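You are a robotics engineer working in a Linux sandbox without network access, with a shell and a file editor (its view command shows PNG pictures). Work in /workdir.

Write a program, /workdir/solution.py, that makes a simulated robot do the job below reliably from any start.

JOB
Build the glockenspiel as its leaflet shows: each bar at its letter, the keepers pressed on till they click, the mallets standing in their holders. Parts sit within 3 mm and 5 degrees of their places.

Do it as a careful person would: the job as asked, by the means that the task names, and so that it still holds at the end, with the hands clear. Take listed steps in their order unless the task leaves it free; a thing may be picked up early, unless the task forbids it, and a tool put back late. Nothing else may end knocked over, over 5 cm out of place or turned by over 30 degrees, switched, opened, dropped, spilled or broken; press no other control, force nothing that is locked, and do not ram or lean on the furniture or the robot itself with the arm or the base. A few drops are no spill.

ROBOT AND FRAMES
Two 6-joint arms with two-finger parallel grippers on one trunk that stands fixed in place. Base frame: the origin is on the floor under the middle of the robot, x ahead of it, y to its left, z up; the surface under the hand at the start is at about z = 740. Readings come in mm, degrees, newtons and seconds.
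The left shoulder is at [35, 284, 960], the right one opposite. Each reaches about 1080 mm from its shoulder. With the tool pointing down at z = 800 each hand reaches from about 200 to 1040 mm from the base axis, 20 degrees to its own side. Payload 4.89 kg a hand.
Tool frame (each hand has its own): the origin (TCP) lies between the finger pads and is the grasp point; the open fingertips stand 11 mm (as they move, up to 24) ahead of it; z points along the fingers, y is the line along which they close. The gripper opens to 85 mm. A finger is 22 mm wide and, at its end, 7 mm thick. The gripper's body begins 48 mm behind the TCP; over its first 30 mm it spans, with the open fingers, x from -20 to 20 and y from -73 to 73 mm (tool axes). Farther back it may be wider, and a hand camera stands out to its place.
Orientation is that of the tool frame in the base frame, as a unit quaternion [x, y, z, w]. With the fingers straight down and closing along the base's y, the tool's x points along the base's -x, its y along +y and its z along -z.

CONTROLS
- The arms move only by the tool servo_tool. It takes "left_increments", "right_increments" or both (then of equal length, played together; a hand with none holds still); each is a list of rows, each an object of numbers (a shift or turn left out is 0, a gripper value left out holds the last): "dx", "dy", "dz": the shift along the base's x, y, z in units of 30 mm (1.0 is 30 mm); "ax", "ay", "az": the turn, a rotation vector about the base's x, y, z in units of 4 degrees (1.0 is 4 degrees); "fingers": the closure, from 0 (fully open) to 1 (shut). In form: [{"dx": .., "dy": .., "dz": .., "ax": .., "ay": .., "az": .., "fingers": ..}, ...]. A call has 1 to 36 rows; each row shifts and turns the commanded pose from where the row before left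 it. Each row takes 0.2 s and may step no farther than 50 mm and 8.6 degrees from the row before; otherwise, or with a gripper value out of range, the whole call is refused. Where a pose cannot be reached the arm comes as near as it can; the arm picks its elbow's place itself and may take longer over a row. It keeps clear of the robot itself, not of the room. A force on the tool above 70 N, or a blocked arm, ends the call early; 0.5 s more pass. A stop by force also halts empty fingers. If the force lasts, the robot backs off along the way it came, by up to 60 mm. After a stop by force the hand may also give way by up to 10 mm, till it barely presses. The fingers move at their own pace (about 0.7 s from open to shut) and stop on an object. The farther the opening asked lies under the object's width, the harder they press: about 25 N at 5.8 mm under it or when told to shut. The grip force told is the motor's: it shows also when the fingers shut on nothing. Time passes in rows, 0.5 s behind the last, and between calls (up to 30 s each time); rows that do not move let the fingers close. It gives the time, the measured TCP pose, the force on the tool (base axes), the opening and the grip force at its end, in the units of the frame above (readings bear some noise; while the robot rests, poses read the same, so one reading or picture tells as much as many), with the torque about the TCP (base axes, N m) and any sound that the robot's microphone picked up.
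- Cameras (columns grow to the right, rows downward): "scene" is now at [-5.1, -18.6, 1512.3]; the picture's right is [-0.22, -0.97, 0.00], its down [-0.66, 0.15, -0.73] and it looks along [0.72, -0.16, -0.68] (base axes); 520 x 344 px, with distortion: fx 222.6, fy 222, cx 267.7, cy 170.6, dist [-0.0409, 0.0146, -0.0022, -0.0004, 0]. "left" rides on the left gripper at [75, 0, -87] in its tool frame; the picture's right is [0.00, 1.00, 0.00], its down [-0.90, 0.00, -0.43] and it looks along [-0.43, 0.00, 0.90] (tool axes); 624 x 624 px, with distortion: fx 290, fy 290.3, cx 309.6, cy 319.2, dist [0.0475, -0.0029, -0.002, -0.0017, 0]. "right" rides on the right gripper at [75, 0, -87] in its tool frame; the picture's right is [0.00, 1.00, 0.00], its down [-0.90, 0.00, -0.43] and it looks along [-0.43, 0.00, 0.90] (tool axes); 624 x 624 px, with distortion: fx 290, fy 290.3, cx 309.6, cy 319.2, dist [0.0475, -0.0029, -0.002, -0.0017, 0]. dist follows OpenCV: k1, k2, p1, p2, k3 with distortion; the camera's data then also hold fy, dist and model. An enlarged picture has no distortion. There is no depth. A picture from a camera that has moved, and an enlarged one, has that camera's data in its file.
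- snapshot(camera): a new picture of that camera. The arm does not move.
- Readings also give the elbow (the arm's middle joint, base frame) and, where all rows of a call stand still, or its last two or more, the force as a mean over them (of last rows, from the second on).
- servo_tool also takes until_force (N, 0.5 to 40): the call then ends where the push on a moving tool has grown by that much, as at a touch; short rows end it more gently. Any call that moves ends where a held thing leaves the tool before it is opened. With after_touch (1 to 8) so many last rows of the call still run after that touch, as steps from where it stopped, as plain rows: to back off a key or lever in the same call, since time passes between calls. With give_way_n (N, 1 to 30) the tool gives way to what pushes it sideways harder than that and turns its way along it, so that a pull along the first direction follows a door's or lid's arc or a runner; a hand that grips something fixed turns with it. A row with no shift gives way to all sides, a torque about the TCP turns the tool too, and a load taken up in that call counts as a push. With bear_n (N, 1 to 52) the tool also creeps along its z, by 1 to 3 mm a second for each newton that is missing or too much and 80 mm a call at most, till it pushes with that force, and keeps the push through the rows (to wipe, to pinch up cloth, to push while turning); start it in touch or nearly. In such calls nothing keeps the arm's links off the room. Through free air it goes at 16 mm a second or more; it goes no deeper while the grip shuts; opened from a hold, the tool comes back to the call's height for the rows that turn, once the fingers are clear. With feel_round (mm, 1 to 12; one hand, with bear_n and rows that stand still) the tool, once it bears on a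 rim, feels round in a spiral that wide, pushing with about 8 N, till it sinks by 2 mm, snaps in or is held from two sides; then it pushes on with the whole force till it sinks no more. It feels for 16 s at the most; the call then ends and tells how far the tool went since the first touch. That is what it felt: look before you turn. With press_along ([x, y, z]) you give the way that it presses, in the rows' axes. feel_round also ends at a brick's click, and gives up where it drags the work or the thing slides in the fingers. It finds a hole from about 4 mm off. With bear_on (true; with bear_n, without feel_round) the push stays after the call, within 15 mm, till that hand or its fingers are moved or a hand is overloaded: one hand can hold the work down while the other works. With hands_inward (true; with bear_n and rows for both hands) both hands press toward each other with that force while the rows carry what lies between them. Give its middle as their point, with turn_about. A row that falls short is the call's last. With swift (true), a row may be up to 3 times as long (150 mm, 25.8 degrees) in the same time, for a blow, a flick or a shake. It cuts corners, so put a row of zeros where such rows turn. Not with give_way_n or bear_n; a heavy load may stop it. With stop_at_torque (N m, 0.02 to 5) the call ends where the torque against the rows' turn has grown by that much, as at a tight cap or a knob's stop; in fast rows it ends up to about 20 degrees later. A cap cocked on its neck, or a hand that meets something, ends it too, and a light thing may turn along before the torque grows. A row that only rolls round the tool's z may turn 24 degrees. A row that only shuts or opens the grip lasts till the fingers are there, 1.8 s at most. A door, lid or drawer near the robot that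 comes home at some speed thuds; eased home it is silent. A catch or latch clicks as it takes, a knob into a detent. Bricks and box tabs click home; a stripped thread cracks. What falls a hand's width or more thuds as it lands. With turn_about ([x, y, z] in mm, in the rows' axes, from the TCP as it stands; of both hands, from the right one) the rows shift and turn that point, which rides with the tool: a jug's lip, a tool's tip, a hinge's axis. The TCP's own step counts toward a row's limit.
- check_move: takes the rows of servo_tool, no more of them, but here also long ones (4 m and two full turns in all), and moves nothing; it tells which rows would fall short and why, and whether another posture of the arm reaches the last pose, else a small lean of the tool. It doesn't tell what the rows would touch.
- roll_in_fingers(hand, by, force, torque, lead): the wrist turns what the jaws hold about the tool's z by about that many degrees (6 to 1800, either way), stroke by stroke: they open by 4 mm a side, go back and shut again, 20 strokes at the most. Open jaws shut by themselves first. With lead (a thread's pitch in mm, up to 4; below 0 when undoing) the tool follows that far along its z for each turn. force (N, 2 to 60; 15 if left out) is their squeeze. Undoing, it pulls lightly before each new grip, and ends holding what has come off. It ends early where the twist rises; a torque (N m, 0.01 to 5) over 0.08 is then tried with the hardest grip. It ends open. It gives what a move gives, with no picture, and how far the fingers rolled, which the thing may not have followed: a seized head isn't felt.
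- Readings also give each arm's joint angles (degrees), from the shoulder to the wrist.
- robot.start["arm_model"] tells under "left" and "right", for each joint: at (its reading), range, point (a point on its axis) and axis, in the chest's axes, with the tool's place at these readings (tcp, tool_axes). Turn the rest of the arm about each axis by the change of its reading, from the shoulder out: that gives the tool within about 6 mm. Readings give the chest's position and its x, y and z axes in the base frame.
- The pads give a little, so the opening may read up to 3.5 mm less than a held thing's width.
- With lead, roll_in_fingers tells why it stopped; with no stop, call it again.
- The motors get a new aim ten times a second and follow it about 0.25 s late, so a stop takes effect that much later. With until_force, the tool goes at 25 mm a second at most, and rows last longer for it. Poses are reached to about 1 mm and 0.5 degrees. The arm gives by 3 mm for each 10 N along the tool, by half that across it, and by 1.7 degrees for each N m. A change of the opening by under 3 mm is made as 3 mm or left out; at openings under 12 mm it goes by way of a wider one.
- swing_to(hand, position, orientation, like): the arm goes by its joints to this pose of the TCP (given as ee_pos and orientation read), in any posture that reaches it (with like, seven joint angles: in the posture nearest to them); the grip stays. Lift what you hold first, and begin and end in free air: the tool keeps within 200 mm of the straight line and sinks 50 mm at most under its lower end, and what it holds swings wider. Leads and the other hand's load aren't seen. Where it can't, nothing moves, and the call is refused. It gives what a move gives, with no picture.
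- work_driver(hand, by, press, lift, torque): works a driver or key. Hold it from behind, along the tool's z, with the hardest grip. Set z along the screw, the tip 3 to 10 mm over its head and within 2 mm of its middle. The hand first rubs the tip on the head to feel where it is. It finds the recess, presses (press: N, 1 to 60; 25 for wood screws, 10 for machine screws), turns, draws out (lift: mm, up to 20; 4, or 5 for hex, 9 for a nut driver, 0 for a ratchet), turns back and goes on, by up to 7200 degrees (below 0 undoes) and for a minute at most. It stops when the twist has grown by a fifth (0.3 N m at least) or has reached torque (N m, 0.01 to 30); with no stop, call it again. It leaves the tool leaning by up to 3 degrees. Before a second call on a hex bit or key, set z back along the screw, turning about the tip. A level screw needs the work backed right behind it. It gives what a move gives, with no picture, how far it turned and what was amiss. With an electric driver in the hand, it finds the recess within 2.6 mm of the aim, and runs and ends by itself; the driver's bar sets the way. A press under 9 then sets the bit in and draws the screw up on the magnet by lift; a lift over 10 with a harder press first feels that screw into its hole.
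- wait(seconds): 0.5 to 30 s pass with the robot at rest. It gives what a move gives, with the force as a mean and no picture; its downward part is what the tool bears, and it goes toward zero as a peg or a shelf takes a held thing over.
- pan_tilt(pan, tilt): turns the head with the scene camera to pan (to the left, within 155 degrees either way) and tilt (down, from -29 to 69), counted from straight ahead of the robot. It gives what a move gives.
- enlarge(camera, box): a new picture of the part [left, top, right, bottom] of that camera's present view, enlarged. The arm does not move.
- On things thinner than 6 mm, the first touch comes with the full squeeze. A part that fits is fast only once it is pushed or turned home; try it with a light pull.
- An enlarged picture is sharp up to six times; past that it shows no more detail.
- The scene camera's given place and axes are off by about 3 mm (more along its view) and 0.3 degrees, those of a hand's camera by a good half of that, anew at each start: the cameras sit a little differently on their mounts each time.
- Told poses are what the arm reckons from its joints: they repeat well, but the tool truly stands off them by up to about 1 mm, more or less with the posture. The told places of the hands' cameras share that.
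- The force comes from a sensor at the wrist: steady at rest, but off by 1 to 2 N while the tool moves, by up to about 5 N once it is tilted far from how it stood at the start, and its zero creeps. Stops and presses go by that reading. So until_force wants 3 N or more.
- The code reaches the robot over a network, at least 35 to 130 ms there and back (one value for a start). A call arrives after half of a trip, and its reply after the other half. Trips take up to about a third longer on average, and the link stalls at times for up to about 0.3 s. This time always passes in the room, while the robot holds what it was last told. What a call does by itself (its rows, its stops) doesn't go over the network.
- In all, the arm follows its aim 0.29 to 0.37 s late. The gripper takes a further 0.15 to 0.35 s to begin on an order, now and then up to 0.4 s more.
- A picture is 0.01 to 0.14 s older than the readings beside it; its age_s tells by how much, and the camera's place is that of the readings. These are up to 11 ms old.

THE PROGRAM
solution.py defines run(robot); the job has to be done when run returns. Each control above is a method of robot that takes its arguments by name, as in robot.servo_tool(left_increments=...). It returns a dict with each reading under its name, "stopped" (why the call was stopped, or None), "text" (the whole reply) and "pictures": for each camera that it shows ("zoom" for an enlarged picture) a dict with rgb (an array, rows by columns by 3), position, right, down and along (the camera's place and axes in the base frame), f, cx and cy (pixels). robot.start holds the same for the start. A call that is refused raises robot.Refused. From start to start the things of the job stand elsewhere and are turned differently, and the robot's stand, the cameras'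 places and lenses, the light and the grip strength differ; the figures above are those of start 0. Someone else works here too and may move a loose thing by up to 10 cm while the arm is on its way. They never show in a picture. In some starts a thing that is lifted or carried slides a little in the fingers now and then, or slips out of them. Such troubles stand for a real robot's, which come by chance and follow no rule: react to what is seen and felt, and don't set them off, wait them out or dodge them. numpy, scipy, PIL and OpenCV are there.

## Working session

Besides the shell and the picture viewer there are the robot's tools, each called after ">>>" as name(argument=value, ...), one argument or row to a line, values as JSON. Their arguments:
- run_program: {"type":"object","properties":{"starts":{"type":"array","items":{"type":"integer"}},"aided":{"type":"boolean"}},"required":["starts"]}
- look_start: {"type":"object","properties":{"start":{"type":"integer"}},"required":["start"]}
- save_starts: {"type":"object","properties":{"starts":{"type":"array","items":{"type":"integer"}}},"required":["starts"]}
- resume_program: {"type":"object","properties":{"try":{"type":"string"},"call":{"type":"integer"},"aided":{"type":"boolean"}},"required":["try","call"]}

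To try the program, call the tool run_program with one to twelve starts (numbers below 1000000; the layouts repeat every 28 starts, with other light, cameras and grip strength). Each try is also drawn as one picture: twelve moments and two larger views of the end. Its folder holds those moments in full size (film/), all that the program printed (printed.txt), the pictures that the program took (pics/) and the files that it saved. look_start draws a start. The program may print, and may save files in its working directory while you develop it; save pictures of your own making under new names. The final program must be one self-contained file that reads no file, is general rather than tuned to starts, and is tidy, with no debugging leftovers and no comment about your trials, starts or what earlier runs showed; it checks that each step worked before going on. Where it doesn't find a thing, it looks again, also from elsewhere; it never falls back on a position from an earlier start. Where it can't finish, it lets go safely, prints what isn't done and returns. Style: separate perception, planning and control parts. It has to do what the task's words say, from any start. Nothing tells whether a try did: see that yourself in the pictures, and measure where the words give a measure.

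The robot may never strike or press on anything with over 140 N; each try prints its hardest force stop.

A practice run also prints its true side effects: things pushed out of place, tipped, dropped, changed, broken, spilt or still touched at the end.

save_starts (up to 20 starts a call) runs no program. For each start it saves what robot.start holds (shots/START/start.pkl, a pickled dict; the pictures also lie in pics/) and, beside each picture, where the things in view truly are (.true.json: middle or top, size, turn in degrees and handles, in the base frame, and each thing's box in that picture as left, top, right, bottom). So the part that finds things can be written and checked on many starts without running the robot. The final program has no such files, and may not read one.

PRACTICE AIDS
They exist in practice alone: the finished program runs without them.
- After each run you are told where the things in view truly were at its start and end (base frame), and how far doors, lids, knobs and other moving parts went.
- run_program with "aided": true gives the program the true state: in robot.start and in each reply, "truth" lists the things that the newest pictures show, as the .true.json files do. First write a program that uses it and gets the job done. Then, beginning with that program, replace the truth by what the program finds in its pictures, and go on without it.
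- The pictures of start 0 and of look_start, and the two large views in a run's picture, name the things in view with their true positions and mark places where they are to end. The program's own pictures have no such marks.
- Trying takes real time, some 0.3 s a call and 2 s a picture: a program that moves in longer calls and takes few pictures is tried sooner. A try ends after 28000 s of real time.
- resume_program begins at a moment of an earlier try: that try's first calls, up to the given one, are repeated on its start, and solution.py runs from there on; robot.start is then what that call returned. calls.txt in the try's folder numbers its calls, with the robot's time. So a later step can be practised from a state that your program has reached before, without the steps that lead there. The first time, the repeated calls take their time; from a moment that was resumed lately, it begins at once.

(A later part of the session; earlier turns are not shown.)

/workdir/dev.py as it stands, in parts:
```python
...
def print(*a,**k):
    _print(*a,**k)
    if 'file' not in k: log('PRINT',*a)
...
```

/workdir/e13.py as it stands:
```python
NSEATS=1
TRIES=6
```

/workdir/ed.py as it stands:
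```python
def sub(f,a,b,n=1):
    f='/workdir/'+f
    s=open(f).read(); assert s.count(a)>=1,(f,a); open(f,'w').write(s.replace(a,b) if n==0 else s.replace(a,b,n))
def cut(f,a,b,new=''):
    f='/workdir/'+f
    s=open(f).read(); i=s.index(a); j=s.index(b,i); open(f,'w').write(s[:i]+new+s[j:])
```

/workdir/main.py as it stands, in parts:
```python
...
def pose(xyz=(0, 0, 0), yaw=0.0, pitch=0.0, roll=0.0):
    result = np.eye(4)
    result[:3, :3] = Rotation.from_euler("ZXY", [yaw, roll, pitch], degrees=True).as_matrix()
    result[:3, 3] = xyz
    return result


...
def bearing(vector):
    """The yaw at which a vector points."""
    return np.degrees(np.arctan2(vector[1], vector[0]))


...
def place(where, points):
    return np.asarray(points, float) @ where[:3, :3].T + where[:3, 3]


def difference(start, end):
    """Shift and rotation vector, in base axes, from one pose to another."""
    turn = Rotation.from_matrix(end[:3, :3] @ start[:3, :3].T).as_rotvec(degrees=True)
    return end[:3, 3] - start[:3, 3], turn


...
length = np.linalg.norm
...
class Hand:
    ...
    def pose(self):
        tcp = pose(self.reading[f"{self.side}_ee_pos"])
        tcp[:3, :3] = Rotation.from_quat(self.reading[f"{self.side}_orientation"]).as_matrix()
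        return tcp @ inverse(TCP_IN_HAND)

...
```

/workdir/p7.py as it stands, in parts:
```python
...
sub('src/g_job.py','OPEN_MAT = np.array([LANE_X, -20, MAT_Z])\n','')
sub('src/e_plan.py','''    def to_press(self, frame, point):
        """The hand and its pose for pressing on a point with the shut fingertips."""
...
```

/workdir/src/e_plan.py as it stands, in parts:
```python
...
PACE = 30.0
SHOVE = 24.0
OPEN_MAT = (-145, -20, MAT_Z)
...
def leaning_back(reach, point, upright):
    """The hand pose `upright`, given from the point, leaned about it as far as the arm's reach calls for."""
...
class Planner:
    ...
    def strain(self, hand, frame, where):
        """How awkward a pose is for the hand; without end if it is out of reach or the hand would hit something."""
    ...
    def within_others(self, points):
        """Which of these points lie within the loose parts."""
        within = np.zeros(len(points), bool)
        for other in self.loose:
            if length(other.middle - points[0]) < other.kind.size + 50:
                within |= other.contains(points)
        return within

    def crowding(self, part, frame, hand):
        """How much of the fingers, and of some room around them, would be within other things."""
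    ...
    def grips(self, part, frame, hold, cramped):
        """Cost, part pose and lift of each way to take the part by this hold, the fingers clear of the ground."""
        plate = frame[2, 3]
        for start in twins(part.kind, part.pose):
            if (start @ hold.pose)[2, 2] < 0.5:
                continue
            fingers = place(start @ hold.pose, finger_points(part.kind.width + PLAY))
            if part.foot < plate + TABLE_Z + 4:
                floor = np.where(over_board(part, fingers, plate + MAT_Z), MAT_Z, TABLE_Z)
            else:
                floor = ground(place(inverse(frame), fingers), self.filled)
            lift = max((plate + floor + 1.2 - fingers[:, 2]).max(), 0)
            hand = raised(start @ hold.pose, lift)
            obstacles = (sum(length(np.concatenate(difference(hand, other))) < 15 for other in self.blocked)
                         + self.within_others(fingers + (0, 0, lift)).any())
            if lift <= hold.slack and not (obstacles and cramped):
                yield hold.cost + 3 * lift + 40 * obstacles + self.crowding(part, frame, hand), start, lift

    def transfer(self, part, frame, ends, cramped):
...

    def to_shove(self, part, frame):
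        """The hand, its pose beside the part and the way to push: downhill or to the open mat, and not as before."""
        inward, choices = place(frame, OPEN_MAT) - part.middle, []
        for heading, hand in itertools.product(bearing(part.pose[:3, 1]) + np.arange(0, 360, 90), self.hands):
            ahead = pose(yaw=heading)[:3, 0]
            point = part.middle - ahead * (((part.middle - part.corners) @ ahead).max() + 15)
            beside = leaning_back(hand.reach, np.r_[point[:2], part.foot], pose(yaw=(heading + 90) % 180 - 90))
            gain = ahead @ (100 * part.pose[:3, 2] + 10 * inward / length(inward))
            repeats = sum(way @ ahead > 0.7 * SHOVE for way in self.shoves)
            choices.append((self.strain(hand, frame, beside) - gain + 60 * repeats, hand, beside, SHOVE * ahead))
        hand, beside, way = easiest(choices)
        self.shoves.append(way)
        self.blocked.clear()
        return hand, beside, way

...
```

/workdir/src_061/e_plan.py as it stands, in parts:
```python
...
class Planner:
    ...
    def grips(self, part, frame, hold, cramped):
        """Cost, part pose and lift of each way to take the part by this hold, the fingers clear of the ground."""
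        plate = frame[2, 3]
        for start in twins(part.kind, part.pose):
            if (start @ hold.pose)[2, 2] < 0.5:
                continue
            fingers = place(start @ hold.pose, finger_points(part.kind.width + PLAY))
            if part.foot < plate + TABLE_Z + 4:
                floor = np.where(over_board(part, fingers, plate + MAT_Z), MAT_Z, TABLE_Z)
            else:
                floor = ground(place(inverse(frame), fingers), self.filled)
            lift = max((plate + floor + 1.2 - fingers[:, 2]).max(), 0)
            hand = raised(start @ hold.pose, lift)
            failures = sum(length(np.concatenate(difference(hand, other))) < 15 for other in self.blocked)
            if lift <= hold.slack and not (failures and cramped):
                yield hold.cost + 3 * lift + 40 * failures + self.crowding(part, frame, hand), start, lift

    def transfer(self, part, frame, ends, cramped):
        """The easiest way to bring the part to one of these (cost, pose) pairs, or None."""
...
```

```bash
cd /workdir && cat $(ls -d runs/* | tail -1)/log.txt | grep -v "fit " | cut -c1-150 | head -24
```

```text
[163] SEAT E bar t 327.1
[164]      l 1 {} [-460.85  676.92  259.22    0.27    0.11    0.23] F [ 0.4 -0.5 -0.1] T [0.9 0.6 0.1] gap 0.0 30.5 
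[174]   examine E bar [  9.03 266.96   1.91] s0.61 -> [ 10.97 267.13   1.54  89.85  -0.    20.79]
[177]      l 20 {'until_force': 4} [-16.75 266.95   1.25  -0.61  -7.47  -2.95] F [-0.2 -0.2  0.7] T [0.5 0.1 0.4] gap 0.0 30.8 stopped in row 20 (left
[179]      l 12 {'until_force': 8} [  7.55 267.07   2.25  -0.73  -7.48  -3.06] F [0. 0. 0.] T [-0.2 -0.1  0.1] gap 0.0 30.5 
[182]   examine E bar [ 22.97 267.1    1.54] s1.00 -> [ 22.26 267.3   -2.25  89.43   0.     0.  ]
[182]   take left cost 113 [ 22.87 328.57  -5.98  89.43  15.   -10.  ] -> [-130.     41.27  -14.22   90.     15.    -10.  ]
[187]      l 15 {'until_force': 5} [ 21.17 330.81  -1.71  89.54  15.21  -9.95] F [-0.1 -0.4  1.8] T [ 0.7 -0.2  0.4] gap 32.0 0.0 stopped in row 15 (l
[187] PRINT E bar: something is in the way of the fingers at the E bar
[190]   track True [ 941.59 -196.06  760.63    0.12]
[194]   examine E bar [ 21.48 267.09  -1.73] s0.80 -> [ 21.15 266.85  -2.4   89.44  -0.    -0.  ]
[194]   take left cost 119 [ 21.75 328.12  -6.39  89.44  -0.   -10.  ] -> [-160.     41.27  -14.5    90.      0.    -10.  ]
[202]      l 16 {'until_force': 5} [ 20.17 329.46   3.44  89.31   0.03 -10.14] F [-0.1  0.2  2.2] T [-0.3  0.7  0.3] gap 32.0 0.1 stopped in row 15 (l
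[202] PRINT E bar: something is in the way of the fingers at the E bar
[205]   track True [ 941.38 -196.15  760.32    0.15]
[209]   examine E bar [ 21.82 266.84  -1.65] s0.80 -> [ 21.64 267.11  -2.13  89.42  -0.01  -0.  ]
[209]   take left cost 117 [ 22.27 328.38  -6.12 -90.59   0.01  10.  ] -> [-160.     41.27  -14.5   -90.      0.     10.  ]
[215]      l 16 {'until_force': 5} [ 21.45 327.89   3.94 -90.5    0.27   9.98] F [ 0.4 -0.4 -0.1] T [0.2 0.2 0.3] gap 32.0 0.0 stopped in row 13 (left
[215] PRINT E bar: something is in the way of the fingers at the E bar
[218]   track True [ 941.54 -196.25  760.64    0.13]
[222]   examine E bar [ 21.34 267.22  -2.04] s0.79 -> [ 21.08 266.95  -2.48  89.44   0.    -0.  ]
[222]   take left cost 119 [ 21.69 328.22  -5.97 -90.56 -15.    10.  ] -> [-130.     41.27  -14.    -90.    -15.     10.  ]
[227]      l 16 {'until_force': 5} [ 20.8  329.32  -0.69 -90.54 -15.13   9.87] F [-0.8  0.2  2.3] T [0.3 0.2 0.1] gap 32.0 0.5 stopped in row 16 (left
[227] PRINT E bar: something is in the way of the fingers at the E bar
```

```bash
cd /workdir && cat > p8.py <<'EOF'
from ed import *
sub('src/e_plan.py','''            obstacles = (sum(length(np.concatenate(difference(hand, other))) < 15 for other in self.blocked)
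                         + self.within_others(fingers + (0, 0, lift)).any())
            if lift <= hold.slack and not (obstacles and cramped):
                yield hold.cost + 3 * lift + 40 * obstacles + self.crowding(part, frame, hand), start, lift
''','''            failures = sum(length(np.concatenate(difference(hand, other))) < 15 for other in self.blocked)
            if lift > hold.slack or failures and cramped or self.within_others(fingers + (0, 0, lift)).any():
                continue
            yield hold.cost + 3 * lift + 40 * failures + self.crowding(part, frame, hand), start, lift
''')
cut('src/e_plan.py','    def to_shove','        hand, beside, way = easiest','''    def to_shove(self, part, frame):
        """The hand, its pose beside the part and the way to push: downhill or to the open mat, and not as before."""
        inward, choices = place(frame, OPEN_MAT) - part.middle, []
        for heading, hand in itertools.product(bearing(part.pose[:3, 1]) + np.arange(0, 360, 90), self.hands):
            ahead = pose(yaw=heading)[:3, 0]
            extent = (part.corners - part.middle) @ ahead
            behind, before = part.middle + np.outer((extent.min() - 15, extent.max() + 15), ahead)
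            beside = leaning_back(hand.reach, np.r_[behind[:2], part.foot], pose(yaw=(heading + 90) % 180 - 90))
            gain = ahead @ (100 * part.pose[:3, 2] + 10 * inward / length(inward))
            hindrances = (sum(way @ ahead > 0.7 * SHOVE for way in self.shoves)
                          + self.within_others(np.array([behind, before])).any())
            choices.append((self.strain(hand, frame, beside) - gain + 60 * hindrances, hand, beside, SHOVE * ahead))
''')
sub('src/e_plan.py','SHOVE = 24.0','SHOVE = 34.0')
EOF
python3 p8.py; printf 'NSEATS=1\nTRIES=8\n' > e13.py; python3 mk.py e13.py 073_start127 161; sed -n '/def within_others/,/def crowding/p' src/e_plan.py
```

```text
[324.8]
    def within_others(self, points):
        """Which of these points lie within the loose parts."""
        within = np.zeros(len(points), bool)
        for other in self.loose:
            if length(other.middle - points[0]) < other.kind.size + 50:
                within |= other.contains(points)
        return within

    def crowding(self, part, frame, hand):
```

>>> resume_program(
  try="073_start127",
  call=161,
  aided=true,
)

```text
start 127: the program ran to its end; ended at 526 s after 79 calls; force stops 0; side effects: none; picture: runs/079_start127/film.png
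truly, at the start (base frame, mm): felt strip middle [813.0, -214.0, 753.0], turned -90.0 degrees; mallet middle [702.0, -193.0, 761.0], turned 0.0 degrees; felt strip middle [776.0, -214.0, 753.0], turned -90.0 degrees; mallet middle [737.0, -225.0, 761.0], turned 180.0 degrees; low c note bar middle [879.0, 73.0, 758.0], turned 0.0 degrees; d note bar middle [936.0, -501.0, 758.0], turned 0.0 degrees; e note bar middle [993.0, 73.0, 758.0], turned 0.0 degrees; f note bar middle [822.0, -501.0, 758.0], turned 0.0 degrees; g note bar middle [822.0, 73.0, 758.0], turned 0.0 degrees; a note bar middle [993.0, -501.0, 758.0], turned 0.0 degrees; b note bar middle [936.0, 73.0, 758.0], turned 0.0 degrees; high c note bar middle [879.0, -501.0, 758.0], turned 0.0 degrees; rubber keeper middle [776.0, 19.0, 755.0], turned -76.0 degrees; rubber keeper middle [735.0, -411.0, 755.0], turned 87.0 degrees; rubber keeper middle [718.0, 44.0, 755.0], turned -90.0 degrees; rubber keeper middle [718.0, -472.0, 755.0], turned -90.0 degrees
truly, at the end (base frame, mm): felt strip middle [991.0, -196.0, 785.0], turned -93.0 degrees; mallet middle [702.0, -193.0, 761.0], turned 0.0 degrees; felt strip middle [892.0, -196.0, 785.0], turned -87.0 degrees; mallet middle [737.0, -225.0, 761.0], turned 180.0 degrees; low c note bar middle [940.0, -62.0, 792.0], turned -90.0 degrees; d note bar middle [942.0, -101.0, 792.0], turned 90.0 degrees; e note bar middle [941.0, -139.0, 792.0], turned 90.0 degrees; f note bar middle [822.0, -501.0, 758.0], turned 0.0 degrees; g note bar middle [822.0, 73.0, 758.0], turned 0.0 degrees; a note bar middle [993.0, -501.0, 758.0], turned 0.0 degrees; b note bar middle [932.0, 56.0, 758.0], turned -2.0 degrees; high c note bar middle [879.0, -501.0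, 758.0], turned 0.0 degrees; rubber keeper middle [776.0, 19.0, 755.0], turned -76.0 degrees; rubber keeper middle [735.0, -411.0, 755.0], turned 87.0 degrees; rubber keeper middle [718.0, 44.0, 755.0], turned -90.0 degrees; rubber keeper middle [758.0, 87.0, 755.0], turned -90.0 degrees
E bar: the left hand does not get to its place
The glockenspiel is built.
```

```bash
cd /workdir && cat $(ls -d runs/* | tail -1)/log.txt | grep -v "fit " | cut -c1-130 | head -24
```

```text
[163] SEAT E bar t 327.1
[164]      l 1 {} [-460.85  676.92  259.22    0.27    0.11    0.23] F [ 0.4 -0.5 -0.1] T [0.9 0.6 0.1] gap 0.0 30.5 
[174]   examine E bar [  9.25 267.01   1.59] s0.59 -> [ 10.89 267.09   1.54  89.86   0.    20.82]
[178]      l 20 {'until_force': 4} [ 11.03 353.25  -5.82  90.05   1.22  -3.97] F [ 0.1 -0.1 -0.1] T [0.2 0.1 0.3] gap 0.0 30.4 
[180]      l 17 {'until_force': 8} [ 11.26 319.18  -4.12  90.05   1.14  -3.89] F [0.2 0.8 0.1] T [0.2 0.4 0.1] gap 0.0 30.7 
[183]   examine E bar [ 10.85 250.09   1.54] s1.00 -> [ 17.11 236.46   0.49  89.69  -0.46  12.65]
[184]      lag [ 0.1  -0.44  9.68] spare 15 16 [18.9, 76.9, 0.0, 22.1, 123.1, 86.5, 109.2]
[185]      lag [ 0.08 -0.55  8.84] spare 15 15 [19.0, 77.3, 0.0, 21.3, 122.6, 86.9, 109.4]
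[185] PRINT E bar: the left hand does not get to its place
[186]      l 1 {} [ 17.62 149.99  36.64  91.97  11.39 -21.84] F [0.1 0.2 3.1] T [-0.2 -0.4  0.4] gap 8.2 0.0 
[187]      lag [ -1.41   0.38 -22.06] spare 29 29 [18.8, 71.3, 0.0, 30.5, 125.2, 86.7, 109.3]
[190]   track True [ 941.67 -195.93  760.58    0.12]
[194]   examine E bar [ 16.04 236.07   0.44] s0.75 -> [ 15.97 236.17   0.16  89.48  -0.43  12.45]
[199]      l 20 {'until_force': 4} [-11.71 235.98   2.16  -0.91  -7.48  -3.28] F [ 0.  -0.2  0.2] T [0.4 0.1 0.3] gap 0.0 30.6 sto
[201]      l 17 {'until_force': 8} [  3.04 237.15   3.57  -0.91  -7.6   -3.28] F [ 0.1 -0.4 -0.1] T [ 0.6 -0.1  0.2] gap 0.0 30.7 
[204]   examine E bar [ 32.97 236.02   0.16] s1.00 -> [ 18.86 236.51  -2.42  87.27   0.    -0.  ]
[204]   take left cost 103 [ 13.45 175.43  -3.26  87.27  30.   -10.  ] -> [-162.5   -81.27  -11.35   90.     30.    -10.  ]
[208]      l 16 {'until_force': 5} [ 12.62 175.1   -3.13  87.47  29.92  -9.88] F [-0.4 -0.6  0.7] T [ 0.7 -0.4  0.4] gap 32.0 0.1 
[211]      l 1 {} [ 12.82 175.4   -2.73  87.47  29.92  -9.88] F [-0.2 -0.8  0.4] T [ 1.3 -0.3  0.4] gap 25.5 37.8 
[212]      l 4 {'until_force': 12} [ 12.75 175.67  13.29  87.5   30.    -9.96] F [-0.7 -0.1 -0.7] T [-0.3 -0.6  0.5] gap 25.5 37.9
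[216]      l 13 {'until_force': 3} [-161.47  -82.16   -3.56   92.2    31.67   -9.97] F [ 0.2 -0.4  0.8] T [0.6 0.  0.3] gap 25.5 3
[217]      l 1 {} [-161.47  -82.36   -3.26   92.2    31.67   -9.97] F [-0.2 -1.7  1.2] T [ 0.6 -0.5  1.1] gap 29.9 0.0 
[221]   examine E bar [-160.   -20.   -10.5] s1.00 -> [-160.88  -21.68  -10.6    90.55    0.     -0.  ]
[221]   take right cost 19 [-160.88  -21.68  -10.9   -89.45  -10.      0.  ] -> [  0.    57.    31.21  -0.   -10.     0.  ]
```

```bash
cd /workdir && sed -n '180,188p' runs/079_start127/calls.txt | tr '\n' ';'; cat > solution.py <<'EOF'
def run(robot):
    r=robot.start
    for k in range(3):
        print([l for l in r['text'].split('\n') if l.startswith(('left_ee','left_ft_force','left_j')) or ':' not in l[:22]])
        r=robot.servo_tool(left_increments=[{'dz':-0.1}]) if k else robot.wait(seconds=1)
EOF
```

```text
180 380.0 s servo_tool;181 381.2 s servo_tool;182 386.9 s servo_tool;183 387.0 s enlarge;184 395.2 s servo_tool;185 396.2 s servo_tool;186 398.5 s servo_tool;187 399.7 s servo_tool;188 406.4 s servo_tool;
```

>>> resume_program(
  try="079_start127",
  call=184,
)

```text
start 127: the program ran to its end; ended at 399 s after 3 calls; force stops 0; side effects: gl low c is still touched; picture: runs/080_start127/film.png
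truly, at the start (base frame, mm): felt strip middle [813.0, -214.0, 753.0], turned -90.0 degrees; mallet middle [702.0, -193.0, 761.0], turned 0.0 degrees; felt strip middle [776.0, -214.0, 753.0], turned -90.0 degrees; mallet middle [737.0, -225.0, 761.0], turned 180.0 degrees; low c note bar middle [879.0, 73.0, 758.0], turned 0.0 degrees; d note bar middle [936.0, -501.0, 758.0], turned 0.0 degrees; e note bar middle [993.0, 73.0, 758.0], turned 0.0 degrees; f note bar middle [822.0, -501.0, 758.0], turned 0.0 degrees; g note bar middle [822.0, 73.0, 758.0], turned 0.0 degrees; a note bar middle [993.0, -501.0, 758.0], turned 0.0 degrees; b note bar middle [936.0, 73.0, 758.0], turned 0.0 degrees; high c note bar middle [879.0, -501.0, 758.0], turned 0.0 degrees; rubber keeper middle [776.0, 19.0, 755.0], turned -76.0 degrees; rubber keeper middle [735.0, -411.0, 755.0], turned 87.0 degrees; rubber keeper middle [718.0, 44.0, 755.0], turned -90.0 degrees; rubber keeper middle [718.0, -472.0, 755.0], turned -90.0 degrees
truly, at the end (base frame, mm): felt strip middle [991.0, -196.0, 784.0], turned -93.0 degrees; mallet middle [702.0, -193.0, 761.0], turned 0.0 degrees; felt strip middle [892.0, -196.0, 784.0], turned -87.0 degrees; mallet middle [737.0, -225.0, 761.0], turned 180.0 degrees; low c note bar middle [942.0, -62.0, 791.0], turned -90.0 degrees; d note bar middle [942.0, -101.0, 791.0], turned 90.0 degrees; e note bar middle [956.0, 41.0, 761.0], turned 0.0 degrees; f note bar middle [822.0, -501.0, 758.0], turned 0.0 degrees; g note bar middle [822.0, 73.0, 758.0], turned 0.0 degrees; a note bar middle [993.0, -501.0, 758.0], turned 0.0 degrees; b note bar middle [933.0, 54.0, 758.0], turned -3.0 degrees; high c note bar middle [879.0, -501.0, 758.0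], turned 0.0 degrees; rubber keeper middle [776.0, 19.0, 755.0], turned -76.0 degrees; rubber keeper middle [735.0, -411.0, 755.0], turned 87.0 degrees; rubber keeper middle [718.0, 44.0, 755.0], turned -90.0 degrees; rubber keeper middle [758.0, 87.0, 755.0], turned -90.0 degrees
['left_ee_pos: [949.3, -41.7, 816.4]', 'left_ft_force: [-3.1, 1.4, 13.7]', 'left_joint angles: [18.9, 76.9, 0.0, 22.1, 123.1, 86.5, 109.2]', "left joints allow a turn about the tool's z of: [280.0, -60.0]"]
['left_ee_pos: [949.3, -41.7, 816.4]', 'left_ft_force: [-3.2, 1.2, 13.9]', 'left_joint angles: [18.9, 76.9, 0.0, 22.1, 123.1, 86.5, 109.2]']
['left_ee_pos: [949.3, -41.7, 816.2]', 'left_ft_force: [-5.7, 2.6, 17.8]', 'left_joint angles: [18.9, 76.9, 0.0, 22.1, 123.3, 86.5, 109.2]', "left joints allow a turn about the tool's z of: [280.0, -60.0]"]
```

```bash
cd /workdir && ls && wc -l src/* && grep -n "to_shove" -r src && cat mk.py && cat e13.py
```

```text
ba1.py
cl.py
cols.py
dev.py
dots.pkl
drop.py
e0.py
e1.py
e10.py
e11.py
e12.py
e13.py
e2.py
e3.py
e4.py
e5.py
e6.py
e7.py
e8.py
e9.py
ed.py
fl.sh
lg.sh
lib0.py
lib1.py
lint.py
m2.py
m3.py
m4.py
m5.py
main.py
mk.py
mkstate.py
mo.py
mp.py
p1.py
p2.py
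p3.py
p4.py
p5.py
p6.py
p7.py
p8.py
pics
reach.py
runs
sets.pkl
shots
sm.sh
solution.py
src
src_025
src_033
src_049
src_061
src_073
start0
t1.py
t10.py
t11.py
t12.py
t13.py
t14.py
t15.py
t16.py
t17.py
t18.py
t19.py
t2.py
t20.py
t21.py
t22.py
t23.py
t24.py
t25.py
t26.py
t27.py
t28.py
t29.py
t3.py
t30.py
t31.py
t32.py
t33.py
t34.py
t35.py
t36.py
t37.py
t38.py
t4.py
t5.py
t6.py
t7.py
t8.py
t9.py
tools.py
v
   84 src/a_base.py
  163 src/b_kit.py
  184 src/c_see.py
  334 src/d_find.py
  315 src/e_plan.py
  136 src/f_move.py
  478 src/g_job.py
 1694 total
src/g_job.py:322:        hand, beside, way = self.planner.to_shove(part, self.frame)
src/e_plan.py:239:    def to_shove(self, part, frame):
import sys,glob,base64,re,pickle
parts=[open(f).read() for f in sorted(glob.glob('/workdir/src/[a-z]_*.py'))]
open('/workdir/main.py','w').write(''.join(parts))
if len(sys.argv)>1: parts.append('\n\n'+open('/workdir/dev.py').read())
if len(sys.argv)>2:
    table={}
    for run,call in zip(sys.argv[2::2],sys.argv[3::2]):
        call=int(call); d=f'/workdir/runs/{run}'
        sc=max(k for k in [int(f.split('_')[-1][:-4]) for f in glob.glob(f'{d}/state_*.pkl')] if k<=call)
        line=[l for l in open(f'{d}/calls.txt') if l.split() and l.split()[0]==str(call)][0]
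        t=float(re.findall(r'[\d.]+',line)[-1]) if not re.search(r't ?=? ?([\d.]+)',line) else float(re.search(r't ?=? ?([\d.]+)',line)[1])
        table[t]=(call,open(f'{d}/state_{sc}.pkl','rb').read(),open(f'{d}/start.pkl','rb').read())
    print(list(table))
    parts.append(f'''
import base64
TABLE=pickle.loads(base64.b64decode({base64.b64encode(pickle.dumps(table))!r}))
_run=run
def run(robot):
    global STATE,START
    CALLS[0],STATE,START=TABLE[min(TABLE,key=lambda t:abs(t-robot.start['t']))]; STATE=pickle.loads(STATE); START=pickle.loads(START)
    for v in START['pictures'].values(): v['rgb']=np.zeros((*v['rgb'].shape[:2],3),np.uint8)
    _run(robot)
_Hinit=Hand.__init__
def hinit(s,robot,side,m):
    now=robot.start; robot.start=START; _Hinit(s,robot,side,m); robot.start=now
    s.reading=robot.r.wait(seconds=0.5); CALLS[0]+=1
Hand.__init__=hinit
def prep(s):
    s.frame=STATE['frame']; s.loose[:]=[Part(KINDS[k],p,q) for k,p,q in STATE['loose']]; s.rack_slots=STATE['slots']; s.filled[:]=list(SEATS[:STATE['filled']]); s.planner.balls=[place(q.pose,(0,0,75)) for q in s.filled if q.kind is MALLET]
    s.hand=max(s.hands.values(),key=lambda h:h.pose[0,3])
    for k,h in s.hands.items(): h.mount,h.gains=STATE['cal'][k]
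    s.microphone.fast=len(s.keepers())
    global SEATS_LEFT
    SEATS_LEFT=[globals().get('NSEATS',99)]
Builder.prepare=prep
_fill=Builder.fill
def fill1(s,seat):
    if seat not in s.filled and SEATS_LEFT[0]>0: SEATS_LEFT[0]-=1; _fill(s,seat)
Builder.fill=fill1
_sm=Builder.straighten_mallets
Builder.straighten_mallets=lambda s: _sm(s) if len(s.filled)==len(SEATS) else None
''')
if len(sys.argv)>1: parts.append(open(sys.argv[1]).read())
open('/workdir/solution.py','w').write(''.join(parts))
NSEATS=1
TRIES=8
```

```bash
cd /workdir && cat src/e_plan.py
```

```text
# =============================================================================
# Planning
# =============================================================================
CLEARANCE = 9.0
PACE = 30.0
SHOVE = 34.0
OPEN_MAT = (-145, -20, MAT_Z)


class Reach:
    """Tells how far an arm is from being stretched out."""

    def __init__(self, model, chest):
        points, axes = np.array(model["point"], float), np.array(model["axis"], float)
        sideways = axes[1] / length(axes[1])
        flat = points - np.outer(points @ sideways, sideways)
        self.base = points[0] + chest
        self.links = length(flat[3] - flat[1]) + length(flat[4] - flat[3])
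        self.offset = (points[5] - points[0]) @ sideways
        self.forearm_to_wrist = length(flat[6] - flat[5] - axes[6] * ((flat[6] - flat[5]) @ axes[6]))
        self.wrist_to_tip = abs((np.array(model["tcp"]) - points[5]) @ axes[6]) + FINGERTIP

    def spare(self, hand):
        up = hand[:3, 2]
        wrist = hand[:3, 3] + up * self.wrist_to_tip - self.base
        heading = np.arctan2(wrist[1], wrist[0]) - np.arcsin(np.clip(self.offset / length(wrist[:2]), -1, 1))
        ahead = np.array([np.cos(heading), np.sin(heading), 0])
        link = np.cross([-ahead[1], ahead[0], 0], up)
        end = wrist - self.forearm_to_wrist * link / length(link)
        return self.links - np.hypot(end @ ahead, end[2])

    def drawn_in(self, hand, margin=4.0):
        """The pose, moved towards the arm's base if it is out of reach."""
        for _ in range(3):
            inward = (self.base - hand[:3, 3]) * [1, 1, 0]
            hand = shifted(hand, inward / length(inward) * max(0.0, margin - self.spare(hand)))
        return hand


def glide(start, end, pace=PACE):
    """Poses along a straight way, one for each row, slow at both ends."""
    turn = angles(end) - angles(start)
    shift = end[:3, 3] - start[:3, 3]
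    tcp_way = length(shift) + np.radians(np.abs(turn).sum()) * FINGERTIP
    count = int(np.ceil(max(tcp_way / pace, np.abs(turn).sum() / 5.0, 1)))
    shares = (1 - np.cos(np.pi * np.arange(1, count + 1) / count)) / 2
    return [pose(start[:3, 3] + share * shift, *(angles(start) + share * turn)) for share in shares]


def leaning_back(reach, point, upright):
    """The hand pose `upright`, given from the point, leaned about it as far as the arm's reach calls for."""
    heading = bearing(reach.base - point)
    for lean in range(0, 41, 4):
        hand = pose(point, heading, lean) @ pose(yaw=-heading) @ upright
        if reach.spare(hand) > 12:
            break
    return hand


def viewpoint(reach, point, distance, yaw=0.0, pitch=0.0, roll=0.0):
    """The hand pose whose camera shows the point clear of the fingers."""
    upright = pose((0, 0, 0), yaw, pitch, roll) @ pose((75 - 0.14 * distance, 0, distance - 111))
    return leaning_back(reach, point, upright)


def checking_views(seat):
    """Points, in the frame's axes, and the distances from which to look at them for checking a seat."""
    x, y, _ = seat.pose[:3, 3]
    if seat.kind is FELT:
        return [((ahead, 0, FELT_Z), 190) for ahead in (-25, -50)]
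    if seat.kind is MALLET:
        return [((x - 25, y + aside, 100), 260) for aside in (50, 20)]
    return [((-25, y - aside * np.sign(y), FELT_Z), 200 + 0.35 * seat.kind.size) for aside in (0, 50)]


@dataclass(eq=False)
class Hold:
    """A hand's pose in a part's axes; it still grips when it is `slack` mm higher."""
    pose: np.ndarray
    cost: float
    slack: float


def flat_holds(kind, depth, alongs, pitches, rolls):
    """Holds across a felt or a bar, with the fingertips' middle at `depth(pitch)`."""
    for along, aside, pitch, roll in itertools.product(alongs, (0, -2.5, 2.5), pitches, rolls):
        where = pose((along, aside, depth(pitch)), 0, pitch, roll)
        edges = place(where, lattice((-11, 11), (-kind.width / 2, kind.width / 2)))[..., 2]
        bite = kind.corners[:, 2].max() - edges.min(0).max()
        yield Hold(where, 0.3 * abs(along) + 4 * abs(aside) + 0.4 * abs(pitch) * (kind is FELT), bite - 2.5)


def holds(part, cramped):
    """The ways to hold a part; fewer if it is to go among others."""
    def corner_at(height):
        return lambda pitch: height + 11 * abs(np.sin(np.radians(pitch)))

    if part.kind is FELT:
        alongs, pitches = ((0, -38, 38), (0, -10)) if cramped else (range(-133, 134, 19), (15, 0, -10, -25))
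        return list(flat_holds(FELT, corner_at(0.5), alongs, pitches, (0,)))
    if part.kind in BARS:
        choices = [((0,), (0, -10, -15, -20, -25), (0, -5, 5, -10, 10))]
        if not cramped:
            alongs = np.linspace(-1, 1, 11) * (part.kind.size / 2 - 10)
            choices += [((0, -12), (-25, -33), (-13, 13, -16, 16)), (alongs, (30, 15, 0, -15, -30), (0, -10, 10))]
        return [hold for choice in choices for hold in flat_holds(part.kind, lambda pitch: -4, *choice)]
    if part.kind.family == "edge":
        alongs = np.linspace(-1, 1, 9) * (part.kind.size / 2 - 12)
        return [replace(hold, pose=pose(yaw=yaw) @ hold.pose) for yaw in (0, 180)
                for hold in flat_holds(part.kind, corner_at(-11), alongs, (15, 0, -15), (0, -12, 12))]
    if part.kind is MALLET:
        return [Hold(pose((0, 0, along), 0, pitch) @ pose((0, 0, -4), yaw), 0.3 * abs(along), 5.5)
                for along in ((0,) if cramped else (0, 35, -35, -70, -100))
                for pitch, yaw in ((-50, 0), (-90, 0), (-90, 180))]
    if tilt(part.pose) < 45:
        return [Hold(pose((-0.16 * pitch, 0, corner_at(-4.5)(pitch)), 0, pitch), 0, 3 if cramped else 8)
                for pitch in (0, -10, -15, -20, -25, -30)]
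    level = pose(pitch=-tilt(part.pose))
    by_sides = [Hold(level @ pose((-along * np.sign(lean), 0, 1), 0, lean) @ pose(yaw=yaw), along, 8)
                for lean in (35, -35) for along in (2, 5) for yaw in (0, 180)]
    by_ends = [Hold(level @ pose(yaw=yaw) @ pose((aside, 0, -3.5)), abs(aside), 8)
               for yaw in (90, -90) for aside in (0, -7, 7)]
    return by_sides + by_ends


def twins(kind, where):
    """The poses in which the part looks as it does at this one."""
    if kind.family == "edge":
        return [where]
    spins = kind in (KEEPER, MALLET) and abs(where[2, 2]) > 0.7
    return [where @ pose(yaw=yaw) for yaw in range(0, 360, 15 if spins else 180)]


@dataclass(eq=False)
class Transfer:
    """A hand takes a part at `start` and brings it to `end`; `hold` is the hand's pose in the part's axes."""
    cost: float
    hand: object
    kind: Kind
    hold: np.ndarray
    slack: float
    start: np.ndarray
    end: np.ndarray


class Planner:
    """Chooses the hand, the hold and, where one hold won't do, a place for changing it."""

    def __init__(self, hands, loose, filled):
        self.hands, self.loose, self.filled = hands, loose, filled
        self.blocked, self.shoves, self.balls = [], [], []

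    def strain(self, hand, frame, where):
        """How awkward a pose is for the hand; without end if it is out of reach or the hand would hit something."""
        spare = min(hand.reach.spare(where), hand.reach.spare(raised(where, 30))) if where[2, 2] > 0.5 else 0
        if spare < 9:
            return np.inf
        yaw, pitch, roll = angles(where)
        local = inverse(frame) @ where
        body = place(local, HAND_BODY)
        hits = np.any(body[:, 2] < skyline(body)) or np.any(body[:, 0] > LEAFLET_X)
        for x, y, z in place(inverse(local), np.reshape(self.balls, (-1, 3))):
            hits |= -120 < x < 80 and abs(y) < 95 and z > -20
        if hits or abs(yaw) > 125:
            return np.inf
        return 0.2 * abs(pitch) + 0.5 * abs(roll) + 0.02 * abs(yaw) + 0.4 * max(22 - spare, 0)

    def within_others(self, points):
        """Which of these points lie within the loose parts."""
        within = np.zeros(len(points), bool)
        for other in self.loose:
            if length(other.middle - points[0]) < other.kind.size + 50:
                within |= other.contains(points)
        return within

    def crowding(self, part, frame, hand):
        """How much of the fingers, and of some room around them, would be within other things."""
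        room = place(hand, finger_points(part.kind.width + PLAY + 3) * (1.15, 1, 1))
        crowded = self.within_others(room)
        if part.picture and part.foot > frame[2, 3] + TABLE_Z + 4:
            local = place(inverse(frame), room)
            crowded |= cluttered(part.picture, room) & (local[:, 2] < MAT_Z + 17) & ~over_plate(local, -3)
        return crowded.sum()

    def grips(self, part, frame, hold, cramped):
        """Cost, part pose and lift of each way to take the part by this hold, the fingers clear of the ground."""
        plate = frame[2, 3]
        for start in twins(part.kind, part.pose):
            if (start @ hold.pose)[2, 2] < 0.5:
                continue
            fingers = place(start @ hold.pose, finger_points(part.kind.width + PLAY))
            if part.foot < plate + TABLE_Z + 4:
                floor = np.where(over_board(part, fingers, plate + MAT_Z), MAT_Z, TABLE_Z)
            else:
                floor = ground(place(inverse(frame), fingers), self.filled)
            lift = max((plate + floor + 1.2 - fingers[:, 2]).max(), 0)
            hand = raised(start @ hold.pose, lift)
            failures = sum(length(np.concatenate(difference(hand, other))) < 15 for other in self.blocked)
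            if lift > hold.slack or failures and cramped or self.within_others(fingers + (0, 0, lift)).any():
                continue
            yield hold.cost + 3 * lift + 40 * failures + self.crowding(part, frame, hand), start, lift

    def transfer(self, part, frame, ends, cramped):
        """The easiest way to bring the part to one of these (cost, pose) pairs, or None."""
        best, least = None, np.inf
        for hold in sorted(holds(part, cramped), key=lambda hold: hold.cost):
            grips = list(self.grips(part, frame, hold, cramped)) if hold.cost + min(ends, key=first)[0] < least else []
            for hand in self.hands if grips else ():
                take, start, lift = min(((cost + self.strain(hand, frame, raised(start @ hold.pose, lift)), start, lift)
                                         for cost, start, lift in grips), key=first)
                if take >= least:
                    continue
                held = inverse(start) @ raised(start @ hold.pose, lift)
                puts = [(cost + self.strain(hand, frame, end @ held) + length(difference(start, end)[1]) / 45, end)
                        for cost, end in ends]
                put, end = min(puts, key=first)
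                if take + put < least:
                    least = take + put
                    best = Transfer(least, hand, part.kind, held, hold.slack - lift, start, end)
        return best

    def to_seat(self, part, frame, seat):
        """The way straight into the seat, or None."""
        if part.kind is not seat.kind or tilt(part.pose) > 45 and part.kind is KEEPER:
            return None
        rolls = (0, -5, 5, -10, 10, -15, 15, -20, 20) if seat.kind is FELT else (0,)
        foot = pose((0, 0, seat.kind.corners[:, 2].min()))
        ends = [(0.5 * abs(roll), resting(seat.kind, end @ foot @ pose(roll=roll) @ inverse(foot), (end @ foot)[2, 3]))
                for end in twins(seat.kind, frame @ seat.pose) for roll in rolls]
        return self.transfer(part, frame, ends, cramped=True)

    def to_press(self, frame, top):
        """The hand and its pose for pressing with the shut fingertips on a keeper's top."""
        ends = [top @ pose(pitch=pitch) @ pose((9 * (pitch < 0), 0, 0)) for pitch in range(0, -31, -5)]
        return easiest((self.strain(hand, frame, end), hand, end) for hand in self.hands for end in ends)

    def to_shove(self, part, frame):
        """The hand, its pose beside the part and the way to push: downhill or to the open mat, and not as before."""
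        inward, choices = place(frame, OPEN_MAT) - part.middle, []
        for heading, hand in itertools.product(bearing(part.pose[:3, 1]) + np.arange(0, 360, 90), self.hands):
            ahead = pose(yaw=heading)[:3, 0]
            extent = (part.corners - part.middle) @ ahead
            behind, before = part.middle + np.outer((extent.min() - 15, extent.max() + 15), ahead)
            beside = leaning_back(hand.reach, np.r_[behind[:2], part.foot], pose(yaw=(heading + 90) % 180 - 90))
            gain = ahead @ (100 * part.pose[:3, 2] + 10 * inward / length(inward))
            hindrances = (sum(way @ ahead > 0.7 * SHOVE for way in self.shoves)
                          + self.within_others(np.array([behind, before])).any())
            choices.append((self.strain(hand, frame, beside) - gain + 60 * hindrances, hand, beside, SHOVE * ahead))
        hand, beside, way = easiest(choices)
        self.shoves.append(way)
        self.blocked.clear()
        return hand, beside, way

    def to_spot(self, part, frame, seat, spots):
        """The way to the spot from which the part gets to its seat best."""
        ends = []
        for spot in spots:
            onward = self.to_seat(Part(part.kind, spot), frame, seat)
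            ends += [((onward.cost if onward else 200) + cost, resting(part.kind, end, Part(part.kind, spot).foot))
                     for cost, end in ways_to_set_down(part, frame, spot)]
        return self.transfer(part, frame, ends, cramped=False) if ends else None


def ways_to_set_down(part, frame, spot):
    """Cost and pose for letting go of the part at a spot. A toppled one is tipped to fall the right way up."""
    if part.kind is KEEPER and tilt(part.pose) > 45:
        righted = [(0, pose(spot[:3, 3], yaw, tilt(part.pose) - 70)) for yaw in range(0, 360, 30)]
        return righted + [(50, pose(spot[:3, 3], yaw, tilt(part.pose))) for yaw in (120, 180, 240)]
    if part.kind.family == "edge":
        face_known = not over_plate(place(inverse(frame), part.middle), 20)
        return [(0, spot @ pose(yaw=yaw, roll=30 * face_known)) for yaw in (0, 180)]
    return [(0, end) for end in twins(part.kind, spot)]


def carry_height(move, frame, start, end):
    """The height over the plate at which the held part clears all under the hand's way from `start` to `end`."""
    body = place(inverse(move.hold), np.vstack([move.kind.corners * share for share in (0.2, 0.6, 1)]))
    way = [start, *glide(start, end, 10)]
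    return max(skyline(place(inverse(frame) @ hand, body)).max() for hand in way) + CLEARANCE


def first(items):
    return items[0]


def easiest(choices):
    """What follows the cost in the cheapest of these choices."""
    cost, *choice = min(choices, key=first)
    if cost == np.inf:
        raise Trouble("it is out of reach")
    return choice


def resting(kind, where, level):
    """The pose, raised or lowered till the part's lowest point is at this level."""
    return raised(where, level - Part(kind, where).foot)


def free_spots(kind, frame, rack_slots, others):
    """Poses at which a part can be put down clear of the others: on the mat before the frame, or on a rack."""
    lying = pose(yaw=90, pitch=88 if kind is MALLET else 0)
    spots = [resting(kind, frame @ pose((x, y, 0)) @ lying, frame[2, 3] + MAT_Z)
             for x in ((-130, -160, -116) if kind is FELT else (-130, -160))
             for y in ((-100, -20, 60) if kind is KEEPER else (-20,))]
    if kind in BARS:
        spots = [*rack_slots, *spots]

    def spine(part):
        ends = part.corners[np.argsort(part.kind.corners[:, np.ptp(part.kind.corners, axis=0).argmax()])[[0, -1]]]
        return np.linspace(*ends, 30)[:, :2]

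    return [spot for spot in spots if all(
        length(spine(Part(kind, spot))[:, None] - spine(other), axis=2).min() > 24 for other in others)]
```

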